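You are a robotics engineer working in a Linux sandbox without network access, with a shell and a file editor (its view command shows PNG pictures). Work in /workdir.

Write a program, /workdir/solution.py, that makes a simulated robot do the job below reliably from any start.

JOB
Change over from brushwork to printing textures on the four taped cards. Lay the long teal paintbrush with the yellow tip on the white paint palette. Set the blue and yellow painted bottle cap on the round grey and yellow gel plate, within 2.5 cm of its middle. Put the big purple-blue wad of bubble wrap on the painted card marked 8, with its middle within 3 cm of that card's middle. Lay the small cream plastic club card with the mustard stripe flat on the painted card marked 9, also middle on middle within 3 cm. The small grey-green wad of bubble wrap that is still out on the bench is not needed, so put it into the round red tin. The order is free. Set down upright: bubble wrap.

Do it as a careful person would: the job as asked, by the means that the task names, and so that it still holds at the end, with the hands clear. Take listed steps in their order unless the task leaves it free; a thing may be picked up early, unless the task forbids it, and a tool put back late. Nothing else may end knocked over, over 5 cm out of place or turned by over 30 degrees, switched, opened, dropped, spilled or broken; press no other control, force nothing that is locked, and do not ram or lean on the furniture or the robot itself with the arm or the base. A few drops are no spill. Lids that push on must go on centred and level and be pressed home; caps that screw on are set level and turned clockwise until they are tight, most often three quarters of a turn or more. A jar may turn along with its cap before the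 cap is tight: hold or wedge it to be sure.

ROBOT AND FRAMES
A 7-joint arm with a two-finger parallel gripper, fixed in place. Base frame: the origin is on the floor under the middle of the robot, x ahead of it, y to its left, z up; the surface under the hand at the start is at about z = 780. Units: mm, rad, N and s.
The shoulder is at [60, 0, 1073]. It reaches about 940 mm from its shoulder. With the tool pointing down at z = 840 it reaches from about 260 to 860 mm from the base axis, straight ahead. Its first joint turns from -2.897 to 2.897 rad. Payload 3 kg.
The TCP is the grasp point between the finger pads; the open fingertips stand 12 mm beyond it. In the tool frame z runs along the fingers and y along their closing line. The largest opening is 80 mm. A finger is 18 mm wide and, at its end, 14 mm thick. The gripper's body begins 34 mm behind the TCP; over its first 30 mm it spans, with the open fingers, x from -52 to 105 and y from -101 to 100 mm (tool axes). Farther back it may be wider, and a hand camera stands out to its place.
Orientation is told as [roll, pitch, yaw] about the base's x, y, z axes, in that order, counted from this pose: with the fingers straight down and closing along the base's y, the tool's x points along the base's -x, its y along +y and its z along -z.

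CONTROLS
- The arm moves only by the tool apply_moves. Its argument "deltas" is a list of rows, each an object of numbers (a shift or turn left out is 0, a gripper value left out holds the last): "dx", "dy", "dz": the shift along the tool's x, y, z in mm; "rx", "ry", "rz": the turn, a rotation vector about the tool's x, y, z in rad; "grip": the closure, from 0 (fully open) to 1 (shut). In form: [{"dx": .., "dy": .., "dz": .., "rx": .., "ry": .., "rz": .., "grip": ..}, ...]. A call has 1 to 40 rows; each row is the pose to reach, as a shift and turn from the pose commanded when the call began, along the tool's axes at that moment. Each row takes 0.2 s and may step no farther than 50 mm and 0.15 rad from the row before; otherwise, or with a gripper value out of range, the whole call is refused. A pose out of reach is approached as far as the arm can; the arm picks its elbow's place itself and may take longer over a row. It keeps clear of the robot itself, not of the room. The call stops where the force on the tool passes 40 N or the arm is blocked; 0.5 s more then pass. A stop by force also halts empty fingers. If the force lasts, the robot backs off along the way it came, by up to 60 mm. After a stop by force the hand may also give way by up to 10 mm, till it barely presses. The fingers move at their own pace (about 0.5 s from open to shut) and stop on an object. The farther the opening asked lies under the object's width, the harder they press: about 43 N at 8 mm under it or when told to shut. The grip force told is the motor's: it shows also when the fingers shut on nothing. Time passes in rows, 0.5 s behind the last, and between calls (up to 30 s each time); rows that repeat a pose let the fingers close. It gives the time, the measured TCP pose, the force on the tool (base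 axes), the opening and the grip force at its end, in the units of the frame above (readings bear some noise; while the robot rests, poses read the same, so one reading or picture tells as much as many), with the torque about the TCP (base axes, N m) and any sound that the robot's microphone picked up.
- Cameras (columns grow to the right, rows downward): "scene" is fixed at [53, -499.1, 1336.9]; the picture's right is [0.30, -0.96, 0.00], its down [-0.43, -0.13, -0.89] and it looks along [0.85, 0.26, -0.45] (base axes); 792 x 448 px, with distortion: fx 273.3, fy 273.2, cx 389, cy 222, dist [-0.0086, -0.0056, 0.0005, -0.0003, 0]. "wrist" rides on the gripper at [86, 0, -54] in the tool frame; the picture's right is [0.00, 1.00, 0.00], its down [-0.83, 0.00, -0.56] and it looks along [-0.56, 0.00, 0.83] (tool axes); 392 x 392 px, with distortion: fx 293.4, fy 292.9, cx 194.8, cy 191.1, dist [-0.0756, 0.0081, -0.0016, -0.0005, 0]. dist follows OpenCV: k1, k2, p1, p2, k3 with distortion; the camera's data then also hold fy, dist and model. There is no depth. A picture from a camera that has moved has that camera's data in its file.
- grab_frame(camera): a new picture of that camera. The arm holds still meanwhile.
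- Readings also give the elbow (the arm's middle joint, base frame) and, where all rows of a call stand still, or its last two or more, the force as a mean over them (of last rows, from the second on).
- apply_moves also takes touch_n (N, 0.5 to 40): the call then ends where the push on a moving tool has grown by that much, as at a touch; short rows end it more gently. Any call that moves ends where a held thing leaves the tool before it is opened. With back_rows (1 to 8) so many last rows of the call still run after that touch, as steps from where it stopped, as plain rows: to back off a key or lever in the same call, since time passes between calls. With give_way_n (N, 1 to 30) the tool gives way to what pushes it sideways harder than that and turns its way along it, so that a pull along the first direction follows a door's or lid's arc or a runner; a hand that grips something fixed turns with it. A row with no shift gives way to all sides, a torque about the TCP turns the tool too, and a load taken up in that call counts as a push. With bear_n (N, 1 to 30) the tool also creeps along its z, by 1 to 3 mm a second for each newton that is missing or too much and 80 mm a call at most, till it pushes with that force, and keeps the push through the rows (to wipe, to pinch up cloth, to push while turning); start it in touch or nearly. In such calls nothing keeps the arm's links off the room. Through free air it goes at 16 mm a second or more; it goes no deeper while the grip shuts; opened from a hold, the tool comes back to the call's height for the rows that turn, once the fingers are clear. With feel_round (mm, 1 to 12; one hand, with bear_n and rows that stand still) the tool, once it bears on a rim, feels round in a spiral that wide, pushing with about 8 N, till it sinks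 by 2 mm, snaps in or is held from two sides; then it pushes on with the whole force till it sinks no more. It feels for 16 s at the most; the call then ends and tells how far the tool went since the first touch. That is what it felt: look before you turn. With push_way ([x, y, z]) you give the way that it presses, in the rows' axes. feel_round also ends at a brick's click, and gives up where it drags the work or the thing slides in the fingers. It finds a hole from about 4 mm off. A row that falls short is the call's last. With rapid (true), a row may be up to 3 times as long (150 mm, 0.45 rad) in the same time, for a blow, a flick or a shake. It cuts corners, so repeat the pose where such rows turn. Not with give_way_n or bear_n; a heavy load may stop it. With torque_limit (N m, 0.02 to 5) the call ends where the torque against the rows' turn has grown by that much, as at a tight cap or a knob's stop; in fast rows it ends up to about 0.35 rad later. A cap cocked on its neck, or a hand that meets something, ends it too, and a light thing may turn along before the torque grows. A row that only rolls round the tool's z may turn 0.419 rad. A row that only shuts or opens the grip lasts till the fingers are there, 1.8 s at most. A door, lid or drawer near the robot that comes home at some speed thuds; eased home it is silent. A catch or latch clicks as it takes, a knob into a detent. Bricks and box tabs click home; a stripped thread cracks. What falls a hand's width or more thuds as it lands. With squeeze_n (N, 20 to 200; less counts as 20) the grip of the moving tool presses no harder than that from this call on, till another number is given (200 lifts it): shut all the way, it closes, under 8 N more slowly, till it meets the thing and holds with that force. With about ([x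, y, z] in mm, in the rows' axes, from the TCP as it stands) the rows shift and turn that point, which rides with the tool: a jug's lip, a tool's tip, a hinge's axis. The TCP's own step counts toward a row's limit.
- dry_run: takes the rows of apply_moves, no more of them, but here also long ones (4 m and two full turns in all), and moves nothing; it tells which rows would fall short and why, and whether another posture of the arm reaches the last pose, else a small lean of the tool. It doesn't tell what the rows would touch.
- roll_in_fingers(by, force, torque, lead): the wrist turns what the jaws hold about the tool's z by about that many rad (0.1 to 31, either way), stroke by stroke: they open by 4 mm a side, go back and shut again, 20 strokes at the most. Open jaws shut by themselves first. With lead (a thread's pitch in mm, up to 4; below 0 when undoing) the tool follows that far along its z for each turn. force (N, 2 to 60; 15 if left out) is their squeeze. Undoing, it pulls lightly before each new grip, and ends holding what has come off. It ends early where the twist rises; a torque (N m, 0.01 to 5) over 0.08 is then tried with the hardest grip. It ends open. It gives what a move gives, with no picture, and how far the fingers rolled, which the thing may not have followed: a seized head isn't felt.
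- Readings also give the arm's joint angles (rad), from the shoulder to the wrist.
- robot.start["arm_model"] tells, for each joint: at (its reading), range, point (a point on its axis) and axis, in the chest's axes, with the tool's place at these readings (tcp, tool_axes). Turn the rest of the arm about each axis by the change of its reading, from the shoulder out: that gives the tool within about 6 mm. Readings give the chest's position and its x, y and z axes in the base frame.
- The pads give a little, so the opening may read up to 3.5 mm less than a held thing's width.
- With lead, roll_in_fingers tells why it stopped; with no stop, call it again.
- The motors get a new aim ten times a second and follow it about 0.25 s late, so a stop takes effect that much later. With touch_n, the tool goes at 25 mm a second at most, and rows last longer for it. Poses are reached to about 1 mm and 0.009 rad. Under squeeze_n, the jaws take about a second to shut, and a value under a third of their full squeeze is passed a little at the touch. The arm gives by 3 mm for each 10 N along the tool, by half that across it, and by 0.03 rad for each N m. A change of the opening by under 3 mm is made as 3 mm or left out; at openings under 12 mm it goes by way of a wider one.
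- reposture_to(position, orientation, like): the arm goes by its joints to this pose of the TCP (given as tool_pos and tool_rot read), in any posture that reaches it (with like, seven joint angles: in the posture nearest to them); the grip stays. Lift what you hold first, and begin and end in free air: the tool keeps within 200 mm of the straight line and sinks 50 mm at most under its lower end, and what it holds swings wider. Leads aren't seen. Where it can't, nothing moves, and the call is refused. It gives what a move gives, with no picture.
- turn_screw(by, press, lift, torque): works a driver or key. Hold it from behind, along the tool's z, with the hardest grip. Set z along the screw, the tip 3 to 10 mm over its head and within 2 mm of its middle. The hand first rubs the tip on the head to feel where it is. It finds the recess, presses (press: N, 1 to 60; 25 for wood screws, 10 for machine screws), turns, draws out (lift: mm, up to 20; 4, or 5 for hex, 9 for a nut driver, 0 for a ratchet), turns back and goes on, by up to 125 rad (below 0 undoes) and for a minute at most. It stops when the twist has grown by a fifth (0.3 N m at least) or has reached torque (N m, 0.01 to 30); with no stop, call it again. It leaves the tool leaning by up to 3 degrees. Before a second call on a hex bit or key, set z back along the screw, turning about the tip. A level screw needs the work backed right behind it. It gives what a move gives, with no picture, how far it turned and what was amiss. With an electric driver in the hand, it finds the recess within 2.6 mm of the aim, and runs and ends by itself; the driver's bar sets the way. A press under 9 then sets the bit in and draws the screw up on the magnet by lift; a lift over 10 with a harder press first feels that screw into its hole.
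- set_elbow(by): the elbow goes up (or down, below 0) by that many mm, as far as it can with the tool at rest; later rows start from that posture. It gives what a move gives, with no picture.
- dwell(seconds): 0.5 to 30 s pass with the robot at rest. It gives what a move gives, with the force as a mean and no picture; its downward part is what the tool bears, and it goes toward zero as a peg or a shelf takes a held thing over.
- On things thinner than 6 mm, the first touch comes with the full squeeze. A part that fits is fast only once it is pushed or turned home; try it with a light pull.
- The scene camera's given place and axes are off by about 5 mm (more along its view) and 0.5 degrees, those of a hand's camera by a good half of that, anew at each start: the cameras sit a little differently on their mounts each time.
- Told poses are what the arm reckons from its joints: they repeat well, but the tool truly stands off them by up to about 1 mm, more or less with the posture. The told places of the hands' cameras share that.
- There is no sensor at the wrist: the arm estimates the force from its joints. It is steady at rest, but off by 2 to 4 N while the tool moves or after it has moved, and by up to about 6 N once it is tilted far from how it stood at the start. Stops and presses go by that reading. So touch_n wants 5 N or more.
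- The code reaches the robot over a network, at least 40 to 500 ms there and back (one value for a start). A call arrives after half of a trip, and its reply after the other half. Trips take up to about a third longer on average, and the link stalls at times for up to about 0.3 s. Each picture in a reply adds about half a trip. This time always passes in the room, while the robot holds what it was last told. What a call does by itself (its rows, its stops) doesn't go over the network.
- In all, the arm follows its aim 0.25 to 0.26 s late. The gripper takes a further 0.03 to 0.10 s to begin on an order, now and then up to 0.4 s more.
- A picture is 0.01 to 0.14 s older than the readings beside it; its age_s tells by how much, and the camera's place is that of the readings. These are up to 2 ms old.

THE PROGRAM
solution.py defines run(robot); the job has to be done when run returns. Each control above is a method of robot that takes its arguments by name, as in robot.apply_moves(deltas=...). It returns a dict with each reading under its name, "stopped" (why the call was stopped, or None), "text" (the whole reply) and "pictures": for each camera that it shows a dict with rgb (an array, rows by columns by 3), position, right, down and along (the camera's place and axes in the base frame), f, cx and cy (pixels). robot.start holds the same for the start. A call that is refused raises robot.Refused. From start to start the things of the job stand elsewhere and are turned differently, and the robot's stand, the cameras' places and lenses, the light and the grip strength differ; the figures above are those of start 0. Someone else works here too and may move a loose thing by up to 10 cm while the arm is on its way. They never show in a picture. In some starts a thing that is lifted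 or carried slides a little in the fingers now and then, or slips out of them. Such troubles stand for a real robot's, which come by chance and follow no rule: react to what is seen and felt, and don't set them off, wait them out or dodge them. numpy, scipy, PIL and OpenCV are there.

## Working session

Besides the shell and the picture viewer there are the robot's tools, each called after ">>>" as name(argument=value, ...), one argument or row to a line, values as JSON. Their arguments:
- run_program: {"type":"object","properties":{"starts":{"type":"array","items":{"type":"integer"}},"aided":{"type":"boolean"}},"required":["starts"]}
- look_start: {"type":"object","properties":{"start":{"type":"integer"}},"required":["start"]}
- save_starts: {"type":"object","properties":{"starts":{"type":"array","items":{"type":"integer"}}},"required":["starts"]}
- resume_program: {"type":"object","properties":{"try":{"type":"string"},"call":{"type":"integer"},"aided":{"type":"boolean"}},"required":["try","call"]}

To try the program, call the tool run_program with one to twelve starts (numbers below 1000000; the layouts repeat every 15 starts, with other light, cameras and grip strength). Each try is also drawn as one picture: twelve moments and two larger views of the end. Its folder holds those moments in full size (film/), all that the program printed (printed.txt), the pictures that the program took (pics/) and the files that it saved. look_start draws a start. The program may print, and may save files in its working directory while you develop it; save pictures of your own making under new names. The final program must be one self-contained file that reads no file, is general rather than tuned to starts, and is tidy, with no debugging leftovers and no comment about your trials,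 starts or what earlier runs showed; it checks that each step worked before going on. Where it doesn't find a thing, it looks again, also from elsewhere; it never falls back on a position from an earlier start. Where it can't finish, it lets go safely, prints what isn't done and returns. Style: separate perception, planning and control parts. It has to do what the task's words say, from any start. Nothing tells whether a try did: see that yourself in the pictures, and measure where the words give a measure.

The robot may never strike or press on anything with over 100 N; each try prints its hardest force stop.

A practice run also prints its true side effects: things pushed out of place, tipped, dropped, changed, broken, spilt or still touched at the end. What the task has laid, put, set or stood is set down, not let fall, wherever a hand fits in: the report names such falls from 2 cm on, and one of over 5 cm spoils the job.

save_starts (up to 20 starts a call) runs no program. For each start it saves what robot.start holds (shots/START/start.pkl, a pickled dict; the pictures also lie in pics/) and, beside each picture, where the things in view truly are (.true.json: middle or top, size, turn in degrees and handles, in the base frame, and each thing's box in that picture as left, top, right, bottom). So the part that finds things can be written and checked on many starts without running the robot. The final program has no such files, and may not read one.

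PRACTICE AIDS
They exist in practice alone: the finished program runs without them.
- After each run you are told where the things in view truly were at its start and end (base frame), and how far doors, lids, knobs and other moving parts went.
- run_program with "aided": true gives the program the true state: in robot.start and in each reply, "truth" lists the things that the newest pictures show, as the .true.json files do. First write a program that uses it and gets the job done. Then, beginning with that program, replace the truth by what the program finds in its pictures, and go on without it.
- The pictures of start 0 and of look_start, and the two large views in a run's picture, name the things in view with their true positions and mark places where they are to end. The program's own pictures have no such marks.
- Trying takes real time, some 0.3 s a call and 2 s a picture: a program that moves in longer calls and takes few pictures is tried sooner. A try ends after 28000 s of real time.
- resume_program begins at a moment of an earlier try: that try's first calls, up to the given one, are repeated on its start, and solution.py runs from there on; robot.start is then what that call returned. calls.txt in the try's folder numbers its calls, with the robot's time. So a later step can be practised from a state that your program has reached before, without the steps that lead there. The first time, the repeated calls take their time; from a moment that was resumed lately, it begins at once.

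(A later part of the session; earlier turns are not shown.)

>>> run_program(
  starts=[100,101,102,103,104],
)

```text
start 100: the program ran to its end; ended at 785 s after 419 calls; force stops 0; side effects: none; picture: runs/039_start100/film.png
truly, at the start (base frame, mm): round paintbrush middle [732.0, 42.0, 787.0], turned 75.0 degrees; paint palette middle [725.0, 196.0, 788.0], turned -89.0 degrees; large painted bottle cap middle [332.0, 199.0, 784.0], turned -145.0 degrees; round gel plate middle [874.0, 215.0, 784.0], turned -90.0 degrees; blue bubble wrap wad middle [530.0, -121.0, 823.0], turned 171.0 degrees; number 8 card top [875.0, 43.0, 782.0], turned -90.0 degrees; green bubble wrap wad middle [423.0, 231.0, 817.0], turned -95.0 degrees; red scrap tin middle [362.0, -204.0, 819.0], turned -132.0 degrees; plastic club card middle [430.0, 87.0, 797.0], turned -90.0 degrees; number 9 card top [778.0, -112.0, 782.0], turned -90.0 degrees; black marker middle [603.0, 252.0, 788.0], turned -137.0 degrees; pliers handle middle [537.0, 32.0, 784.0], turned to 4.4 degrees (shut 0.0, open 40.0); teal pliers middle [521.0, 17.0, 784.0], turned -105.0 degrees; ochre paint tube cap middle [663.0, 310.0, 799.0], turned 118.0 degrees
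truly, at the end (base frame, mm): round paintbrush middle [724.0, 197.0, 798.0], turned -179.0 degrees; paint palette middle [726.0, 196.0, 788.0], turned -89.0 degrees; large painted bottle cap middle [873.0, 214.0, 791.0], turned 93.0 degrees; round gel plate middle [874.0, 215.0, 784.0], turned -90.0 degrees; blue bubble wrap wad middle [885.0, 45.0, 825.0], turned -12.0 degrees; number 8 card top [875.0, 43.0, 782.0], turned -90.0 degrees; green bubble wrap wad middle [351.0, -185.0, 821.0], turned -165.0 degrees; red scrap tin middle [362.0, -204.0, 819.0], turned -132.0 degrees; plastic club card middle [775.0, -111.0, 783.0], turned 90.0 degrees; number 9 card top [778.0, -112.0, 782.0], turned -90.0 degrees; water mister pump middle [886.0, -259.0, 915.0], slid to -0.0 (shut 0.0, open 6.0); water mister middle [885.0, -259.0, 842.0], turned 110.0 degrees; centre tape strip middle [826.0, -38.0, 783.0], turned -90.0 degrees; painted card sheet middle [821.0, -44.0, 782.0], turned -90.0 degrees; middle tape strip middle [849.0, -34.0, 782.0], turned -90.0 degrees; right tape strip middle [840.0, -184.0, 782.0], turned -90.0 degrees
truly, parts that move: pliers handle turns from 0 (shut) to 40 (open) degrees: 4.4 at the start, 4.4 to 4.4 on the way, 4.4 at the end; punch button slides from 0 (shut) to 4 (open) mm: -0 at the start, -0 to -0 on the way, -0 at the end; date stamp handle slides from 0 (shut) to 12 (open) mm: -0 at the start, -0 to -0 on the way, -0 at the end; water mister pump slides from 0 (shut) to 6 (open) mm: -0 at the start, -0 to -0 on the way, -0 at the end
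purple-blue wad: it slipped out of the fingers
All five things were seen in their places.

start 101: the program ran to its end; ended at 709 s after 338 calls; force stops 0; side effects: none; picture: runs/039_start101/film.png
truly, at the start (base frame, mm): round paintbrush middle [682.0, 192.0, 787.0], turned 75.0 degrees; paint palette middle [675.0, 346.0, 788.0], turned -89.0 degrees; large painted bottle cap middle [378.0, 128.0, 784.0], turned 141.0 degrees; round gel plate middle [824.0, 365.0, 784.0], turned -90.0 degrees; blue bubble wrap wad middle [509.0, 274.0, 823.0], turned 21.0 degrees; number 8 card top [825.0, 193.0, 782.0], turned -90.0 degrees; green bubble wrap wad middle [260.0, 417.0, 817.0], turned -171.0 degrees; red scrap tin middle [379.0, -170.0, 819.0], turned -148.0 degrees; plastic club card middle [380.0, 237.0, 797.0], turned -90.0 degrees; number 9 card top [728.0, 38.0, 782.0], turned -90.0 degrees; black marker middle [553.0, 402.0, 788.0], turned -137.0 degrees; ochre paint tube cap middle [613.0, 460.0, 799.0], turned 118.0 degrees; white paper scrap middle [604.0, 504.0, 780.0], its own corners [[570.0, 508.0, 780.0], [578.0, 444.0, 780.0], [633.0, 520.0, 780.0], [633.0, 547.0, 780.0]], 100% lying open; black ink pad lid middle [594.0, 576.0, 794.0], turned -138.0 degrees; black ink pad middle [594.0, 576.0, 787.0], turned -138.0 degrees; pliers handle middle [487.0, 182.0, 784.0], turned to 4.4 degrees (shut 0.0, open 40.0)
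truly, at the end (base frame, mm): round paintbrush middle [673.0, 348.0, 798.0], turned 1.0 degrees; paint palette middle [676.0, 346.0, 788.0], turned -89.0 degrees; large painted bottle cap middle [813.0, 368.0, 791.0], turned 60.0 degrees; round gel plate middle [824.0, 365.0, 784.0], turned -90.0 degrees; blue bubble wrap wad middle [827.0, 196.0, 825.0], turned 14.0 degrees; number 8 card top [825.0, 193.0, 782.0], turned -90.0 degrees; green bubble wrap wad middle [376.0, -157.0, 821.0], turned 47.0 degrees; red scrap tin middle [379.0, -170.0, 819.0], turned -148.0 degrees; plastic club card middle [726.0, 37.0, 783.0], turned 90.0 degrees; number 9 card top [728.0, 38.0, 782.0], turned -90.0 degrees; water mister pump middle [836.0, -109.0, 915.0], slid to -0.0 (shut 0.0, open 6.0); water mister middle [836.0, -109.0, 842.0], turned 110.0 degrees; centre tape strip middle [776.0, 112.0, 782.0], turned -90.0 degrees; painted card sheet middle [771.0, 106.0, 782.0], turned -90.0 degrees; right tape strip middle [790.0, -34.0, 782.0], turned -90.0 degrees; middle tape strip middle [799.0, 116.0, 782.0], turned -90.0 degrees
truly, parts that move: pliers handle turns from 0 (shut) to 40 (open) degrees: 4.4 at the start, 4.4 to 4.4 on the way, 4.4 at the end; punch button slides from 0 (shut) to 4 (open) mm: -0 at the start, -0 to -0 on the way, -0 at the end; water mister pump slides from 0 (shut) to 6 (open) mm: -0 at the start, -0 to -0 on the way, -0 at the end; date stamp handle slides from 0 (shut) to 12 (open) mm: -0 at the start, -0 to -0 on the way, -0 at the end
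All five things were seen in their places.

start 102: the program ran to its end; ended at 570 s after 337 calls; force stops 0; side effects: none; picture: runs/039_start102/film.png
truly, at the start (base frame, mm): round paintbrush middle [682.0, 92.0, 787.0], turned 75.0 degrees; paint palette middle [675.0, 246.0, 788.0], turned -89.0 degrees; large painted bottle cap middle [327.0, 222.0, 784.0], turned 148.0 degrees; round gel plate middle [824.0, 265.0, 784.0], turned -90.0 degrees; blue bubble wrap wad middle [524.0, 143.0, 823.0], turned 158.0 degrees; number 8 card top [825.0, 93.0, 782.0], turned -90.0 degrees; green bubble wrap wad middle [303.0, 430.0, 817.0], turned 130.0 degrees; red scrap tin middle [425.0, -84.0, 819.0], turned -118.0 degrees; plastic club card middle [380.0, 137.0, 797.0], turned -90.0 degrees; number 9 card top [728.0, -62.0, 782.0], turned -90.0 degrees; washi tape roll middle [380.0, 150.0, 788.0], turned -90.0 degrees; black marker middle [553.0, 302.0, 788.0], turned -137.0 degrees; pliers handle middle [487.0, 82.0, 784.0], turned to 4.4 degrees (shut 0.0, open 40.0); teal pliers middle [471.0, 67.0, 784.0], turned -105.0 degrees; ochre paint tube cap middle [613.0, 360.0, 799.0], turned 118.0 degrees; white paper scrap middle [604.0, 404.0, 780.0], its own corners [[570.0, 408.0, 780.0], [578.0, 344.0, 780.0], [633.0, 420.0, 780.0], [633.0, 447.0, 780.0]], 100% lying open
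truly, at the end (base frame, mm): round paintbrush middle [672.0, 248.0, 798.0], turned 1.0 degrees; paint palette middle [675.0, 246.0, 788.0], turned -89.0 degrees; large painted bottle cap middle [825.0, 265.0, 791.0], turned -161.0 degrees; round gel plate middle [824.0, 265.0, 784.0], turned -90.0 degrees; blue bubble wrap wad middle [832.0, 92.0, 825.0], turned 174.0 degrees; number 8 card top [825.0, 93.0, 782.0], turned -90.0 degrees; green bubble wrap wad middle [413.0, -58.0, 821.0], turned 46.0 degrees; red scrap tin middle [425.0, -84.0, 819.0], turned -118.0 degrees; plastic club card middle [728.0, -64.0, 783.0], turned 90.0 degrees; number 9 card top [728.0, -62.0, 782.0], turned -90.0 degrees; water mister pump middle [836.0, -209.0, 915.0], slid to -0.0 (shut 0.0, open 6.0); water mister middle [836.0, -209.0, 842.0], turned 110.0 degrees; centre tape strip middle [776.0, 12.0, 782.0], turned -90.0 degrees; right tape strip middle [790.0, -134.0, 782.0], turned -90.0 degrees; middle tape strip middle [799.0, 16.0, 782.0], turned -90.0 degrees; painted card sheet middle [771.0, 6.0, 782.0], turned -90.0 degrees
truly, parts that move: pliers handle turns from 0 (shut) to 40 (open) degrees: 4.4 at the start, 4.4 to 4.4 on the way, 4.4 at the end; punch button slides from 0 (shut) to 4 (open) mm: -0 at the start, -0 to -0 on the way, -0 at the end; front art card turns from 0 (shut) to -138 (open) degrees: 0 at the start, 0 to 0 on the way, 0 at the end; water mister pump slides from 0 (shut) to 6 (open) mm: -0 at the start, -0 to -0 on the way, -0 at the end; date stamp handle slides from 0 (shut) to 12 (open) mm: -0 at the start, -0 to -0 on the way, -0 at the end; brayer roller turns from 0 (shut) to 360 (open) degrees: -0.1 at the start, -0.1 to -0.1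 on the way, -0.1 at the end
All five things were seen in their places.

start 103: the program ran to its end; ended at 580 s after 336 calls; force stops 0; side effects: none; picture: runs/039_start103/film.png
truly, at the start (base frame, mm): round paintbrush middle [632.0, 92.0, 787.0], turned 75.0 degrees; paint palette middle [625.0, 246.0, 788.0], turned -89.0 degrees; large painted bottle cap middle [358.0, 426.0, 784.0], turned -177.0 degrees; round gel plate middle [774.0, 265.0, 784.0], turned -90.0 degrees; blue bubble wrap wad middle [404.0, -13.0, 823.0], turned 138.0 degrees; number 8 card top [775.0, 93.0, 782.0], turned -90.0 degrees; green bubble wrap wad middle [217.0, 268.0, 817.0], turned 114.0 degrees; red scrap tin middle [380.0, -201.0, 819.0], turned -120.0 degrees; plastic club card middle [330.0, 137.0, 797.0], turned -90.0 degrees; number 9 card top [678.0, -62.0, 782.0], turned -90.0 degrees; black marker middle [503.0, 302.0, 788.0], turned -137.0 degrees; ochre paint tube cap middle [563.0, 360.0, 799.0], turned 118.0 degrees; black ink pad lid middle [544.0, 476.0, 794.0], turned -138.0 degrees; white paper scrap middle [554.0, 404.0, 780.0], its own corners [[520.0, 408.0, 780.0], [528.0, 344.0, 780.0], [583.0, 420.0, 780.0], [583.0, 447.0, 780.0]], 100% lying open; black ink pad middle [544.0, 476.0, 787.0], turned -138.0 degrees; ochre paint tube middle [607.0, 384.0, 791.0], turned 118.0 degrees
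truly, at the end (base frame, mm): round paintbrush middle [624.0, 247.0, 798.0], turned 1.0 degrees; paint palette middle [625.0, 246.0, 788.0], turned -89.0 degrees; large painted bottle cap middle [773.0, 266.0, 791.0], turned -47.0 degrees; round gel plate middle [775.0, 266.0, 784.0], turned -90.0 degrees; blue bubble wrap wad middle [774.0, 98.0, 825.0], turned 95.0 degrees; number 8 card top [775.0, 93.0, 782.0], turned -90.0 degrees; green bubble wrap wad middle [370.0, -180.0, 821.0], turned 1.0 degrees; red scrap tin middle [380.0, -201.0, 819.0], turned -120.0 degrees; plastic club card middle [675.0, -64.0, 783.0], turned 90.0 degrees; number 9 card top [678.0, -62.0, 782.0], turned -90.0 degrees; water mister pump middle [786.0, -209.0, 915.0], slid to -0.0 (shut 0.0, open 6.0); water mister middle [786.0, -209.0, 842.0], turned 110.0 degrees; right tape strip middle [740.0, -134.0, 782.0], turned -90.0 degrees; wooden spool middle [844.0, -218.0, 799.0], turned 25.0 degrees; blue paper offcut middle [731.0, -237.0, 782.0], its own corners [[674.0, -205.0, 782.0], [673.0, -273.0, 782.0], [786.0, -273.0, 782.0], [781.0, -181.0, 782.0]], 100% lying open; short flat brush middle [721.0, -254.0, 785.0], turned -158.0 degrees
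truly, parts that move: pliers handle turns from 0 (shut) to 40 (open) degrees: 4.4 at the start, 4.4 to 4.4 on the way, 4.4 at the end; punch button slides from 0 (shut) to 4 (open) mm: -0 at the start, -0 to -0 on the way, -0 at the end; water mister pump slides from 0 (shut) to 6 (open) mm: -0 at the start, -0 to -0 on the way, -0 at the end; front art card turns from 0 (shut) to -138 (open) degrees: 0 at the start, 0 to 0 on the way, 0 at the end; date stamp handle slides from 0 (shut) to 12 (open) mm: -0 at the start, -0 to -0 on the way, -0 at the end; brayer roller turns from 0 (shut) to 360 (open) degrees: -0.1 at the start, -0.1 to -0.1 on the way, -0.1 at the end
All five things were seen in their places.

start 104: the program ran to its end; ended at 652 s after 338 calls; force stops 0; side effects: none; picture: runs/039_start104/film.png
truly, at the start (base frame, mm): round paintbrush middle [682.0, 192.0, 787.0], turned 75.0 degrees; paint palette middle [675.0, 346.0, 788.0], turned -89.0 degrees; large painted bottle cap middle [409.0, 168.0, 784.0], turned 94.0 degrees; round gel plate middle [824.0, 365.0, 784.0], turned -90.0 degrees; blue bubble wrap wad middle [412.0, 366.0, 823.0], turned -114.0 degrees; number 8 card top [825.0, 193.0, 782.0], turned -90.0 degrees; green bubble wrap wad middle [457.0, 582.0, 817.0], turned -31.0 degrees; red scrap tin middle [423.0, -24.0, 819.0], turned -79.0 degrees; plastic club card middle [380.0, 237.0, 797.0], turned -90.0 degrees; number 9 card top [728.0, 38.0, 782.0], turned -90.0 degrees; purple stencil middle [446.0, -73.0, 845.0], turned -63.0 degrees; grey bubble wrap wad middle [463.0, -12.0, 821.0], turned -74.0 degrees; teal pliers middle [467.0, 170.0, 784.0], turned -107.0 degrees; water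 mister pump middle [836.0, -109.0, 915.0], slid to -0.0 (shut 0.0, open 6.0); pliers handle middle [482.0, 188.0, 784.0], turned to 9.5 degrees (shut 0.0, open 40.0); bottom tape strip middle [688.0, 113.0, 783.0], turned -90.0 degrees
truly, at the end (base frame, mm): round paintbrush middle [676.0, 346.0, 798.0], turned 1.0 degrees; paint palette middle [675.0, 346.0, 788.0], turned -89.0 degrees; large painted bottle cap middle [827.0, 355.0, 791.0], turned -91.0 degrees; round gel plate middle [824.0, 365.0, 784.0], turned -90.0 degrees; blue bubble wrap wad middle [833.0, 196.0, 825.0], turned -85.0 degrees; number 8 card top [825.0, 193.0, 782.0], turned -90.0 degrees; green bubble wrap wad middle [401.0, -19.0, 821.0], turned -60.0 degrees; red scrap tin middle [423.0, -24.0, 819.0], turned -79.0 degrees; plastic club card middle [729.0, 33.0, 783.0], turned 90.0 degrees; number 9 card top [728.0, 38.0, 782.0], turned -90.0 degrees; water mister pump middle [836.0, -109.0, 915.0], slid to -0.0 (shut 0.0, open 6.0); water mister middle [836.0, -109.0, 842.0], turned 110.0 degrees; centre tape strip middle [776.0, 112.0, 782.0], turned -90.0 degrees; right tape strip middle [790.0, -34.0, 782.0], turned -90.0 degrees; painted card sheet middle [771.0, 106.0, 782.0], turned -90.0 degrees; middle tape strip middle [799.0, 116.0, 782.0], turned -90.0 degrees
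truly, parts that move: water mister pump slides from 0 (shut) to 6 (open) mm: -0 at the start, -0 to -0 on the way, -0 at the end; pliers handle turns from 0 (shut) to 40 (open) degrees: 9.5 at the start, 9.5 to 9.5 on the way, 9.5 at the end; punch button slides from 0 (shut) to 4 (open) mm: -0 at the start, -0 to -0 on the way, -0 at the end; date stamp handle slides from 0 (shut) to 12 (open) mm: -0 at the start, -0 to -0 on the way, -0 at the end
All five things were seen in their places.
```

View /workdir/runs/039_start100/film.png

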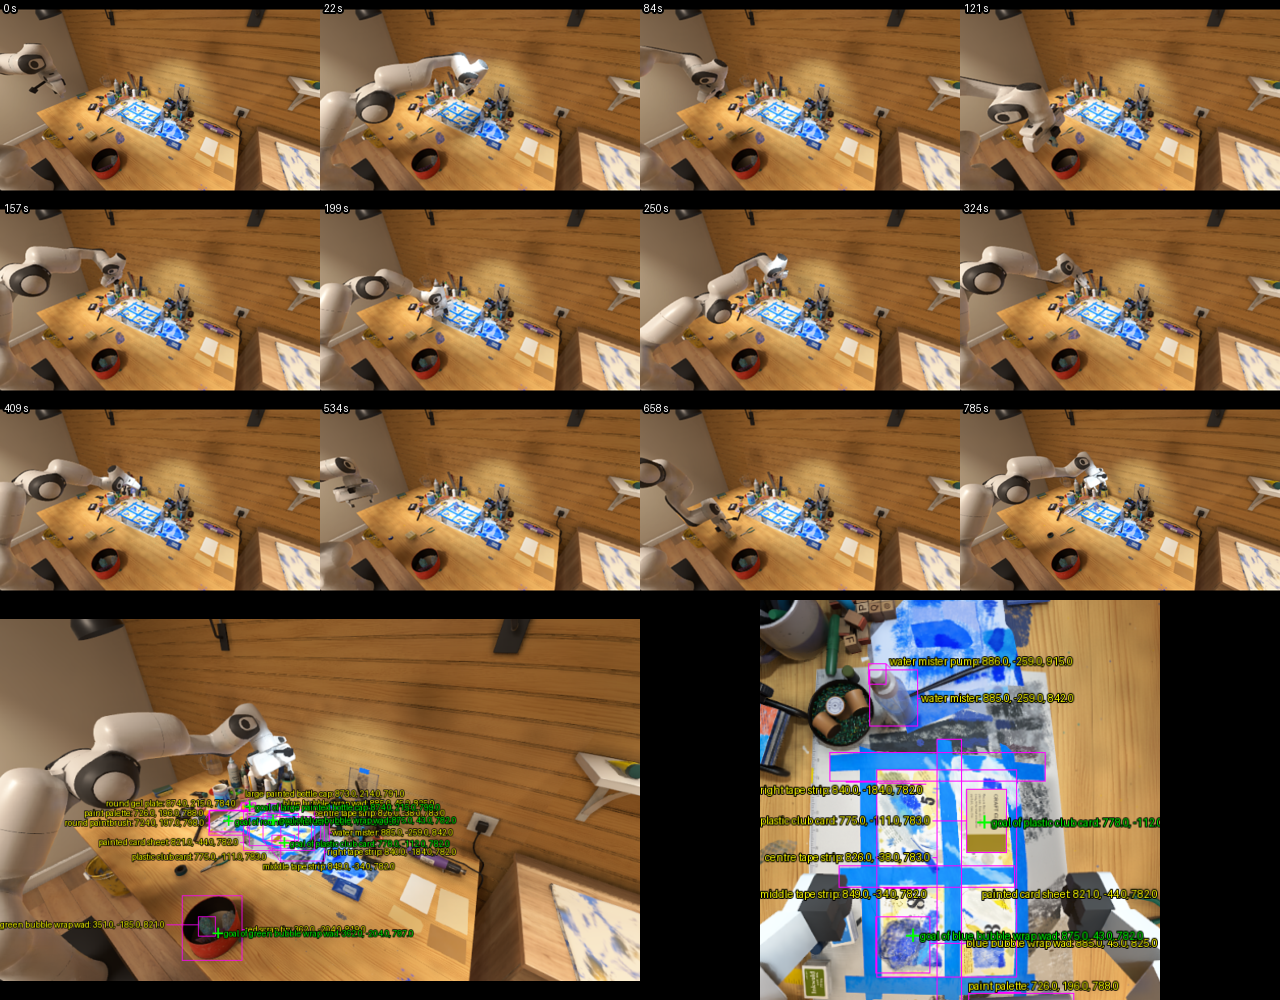

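```bash
cd /workdir && cp solution.py dev/final_v1.py
```

```text
(no output)
```

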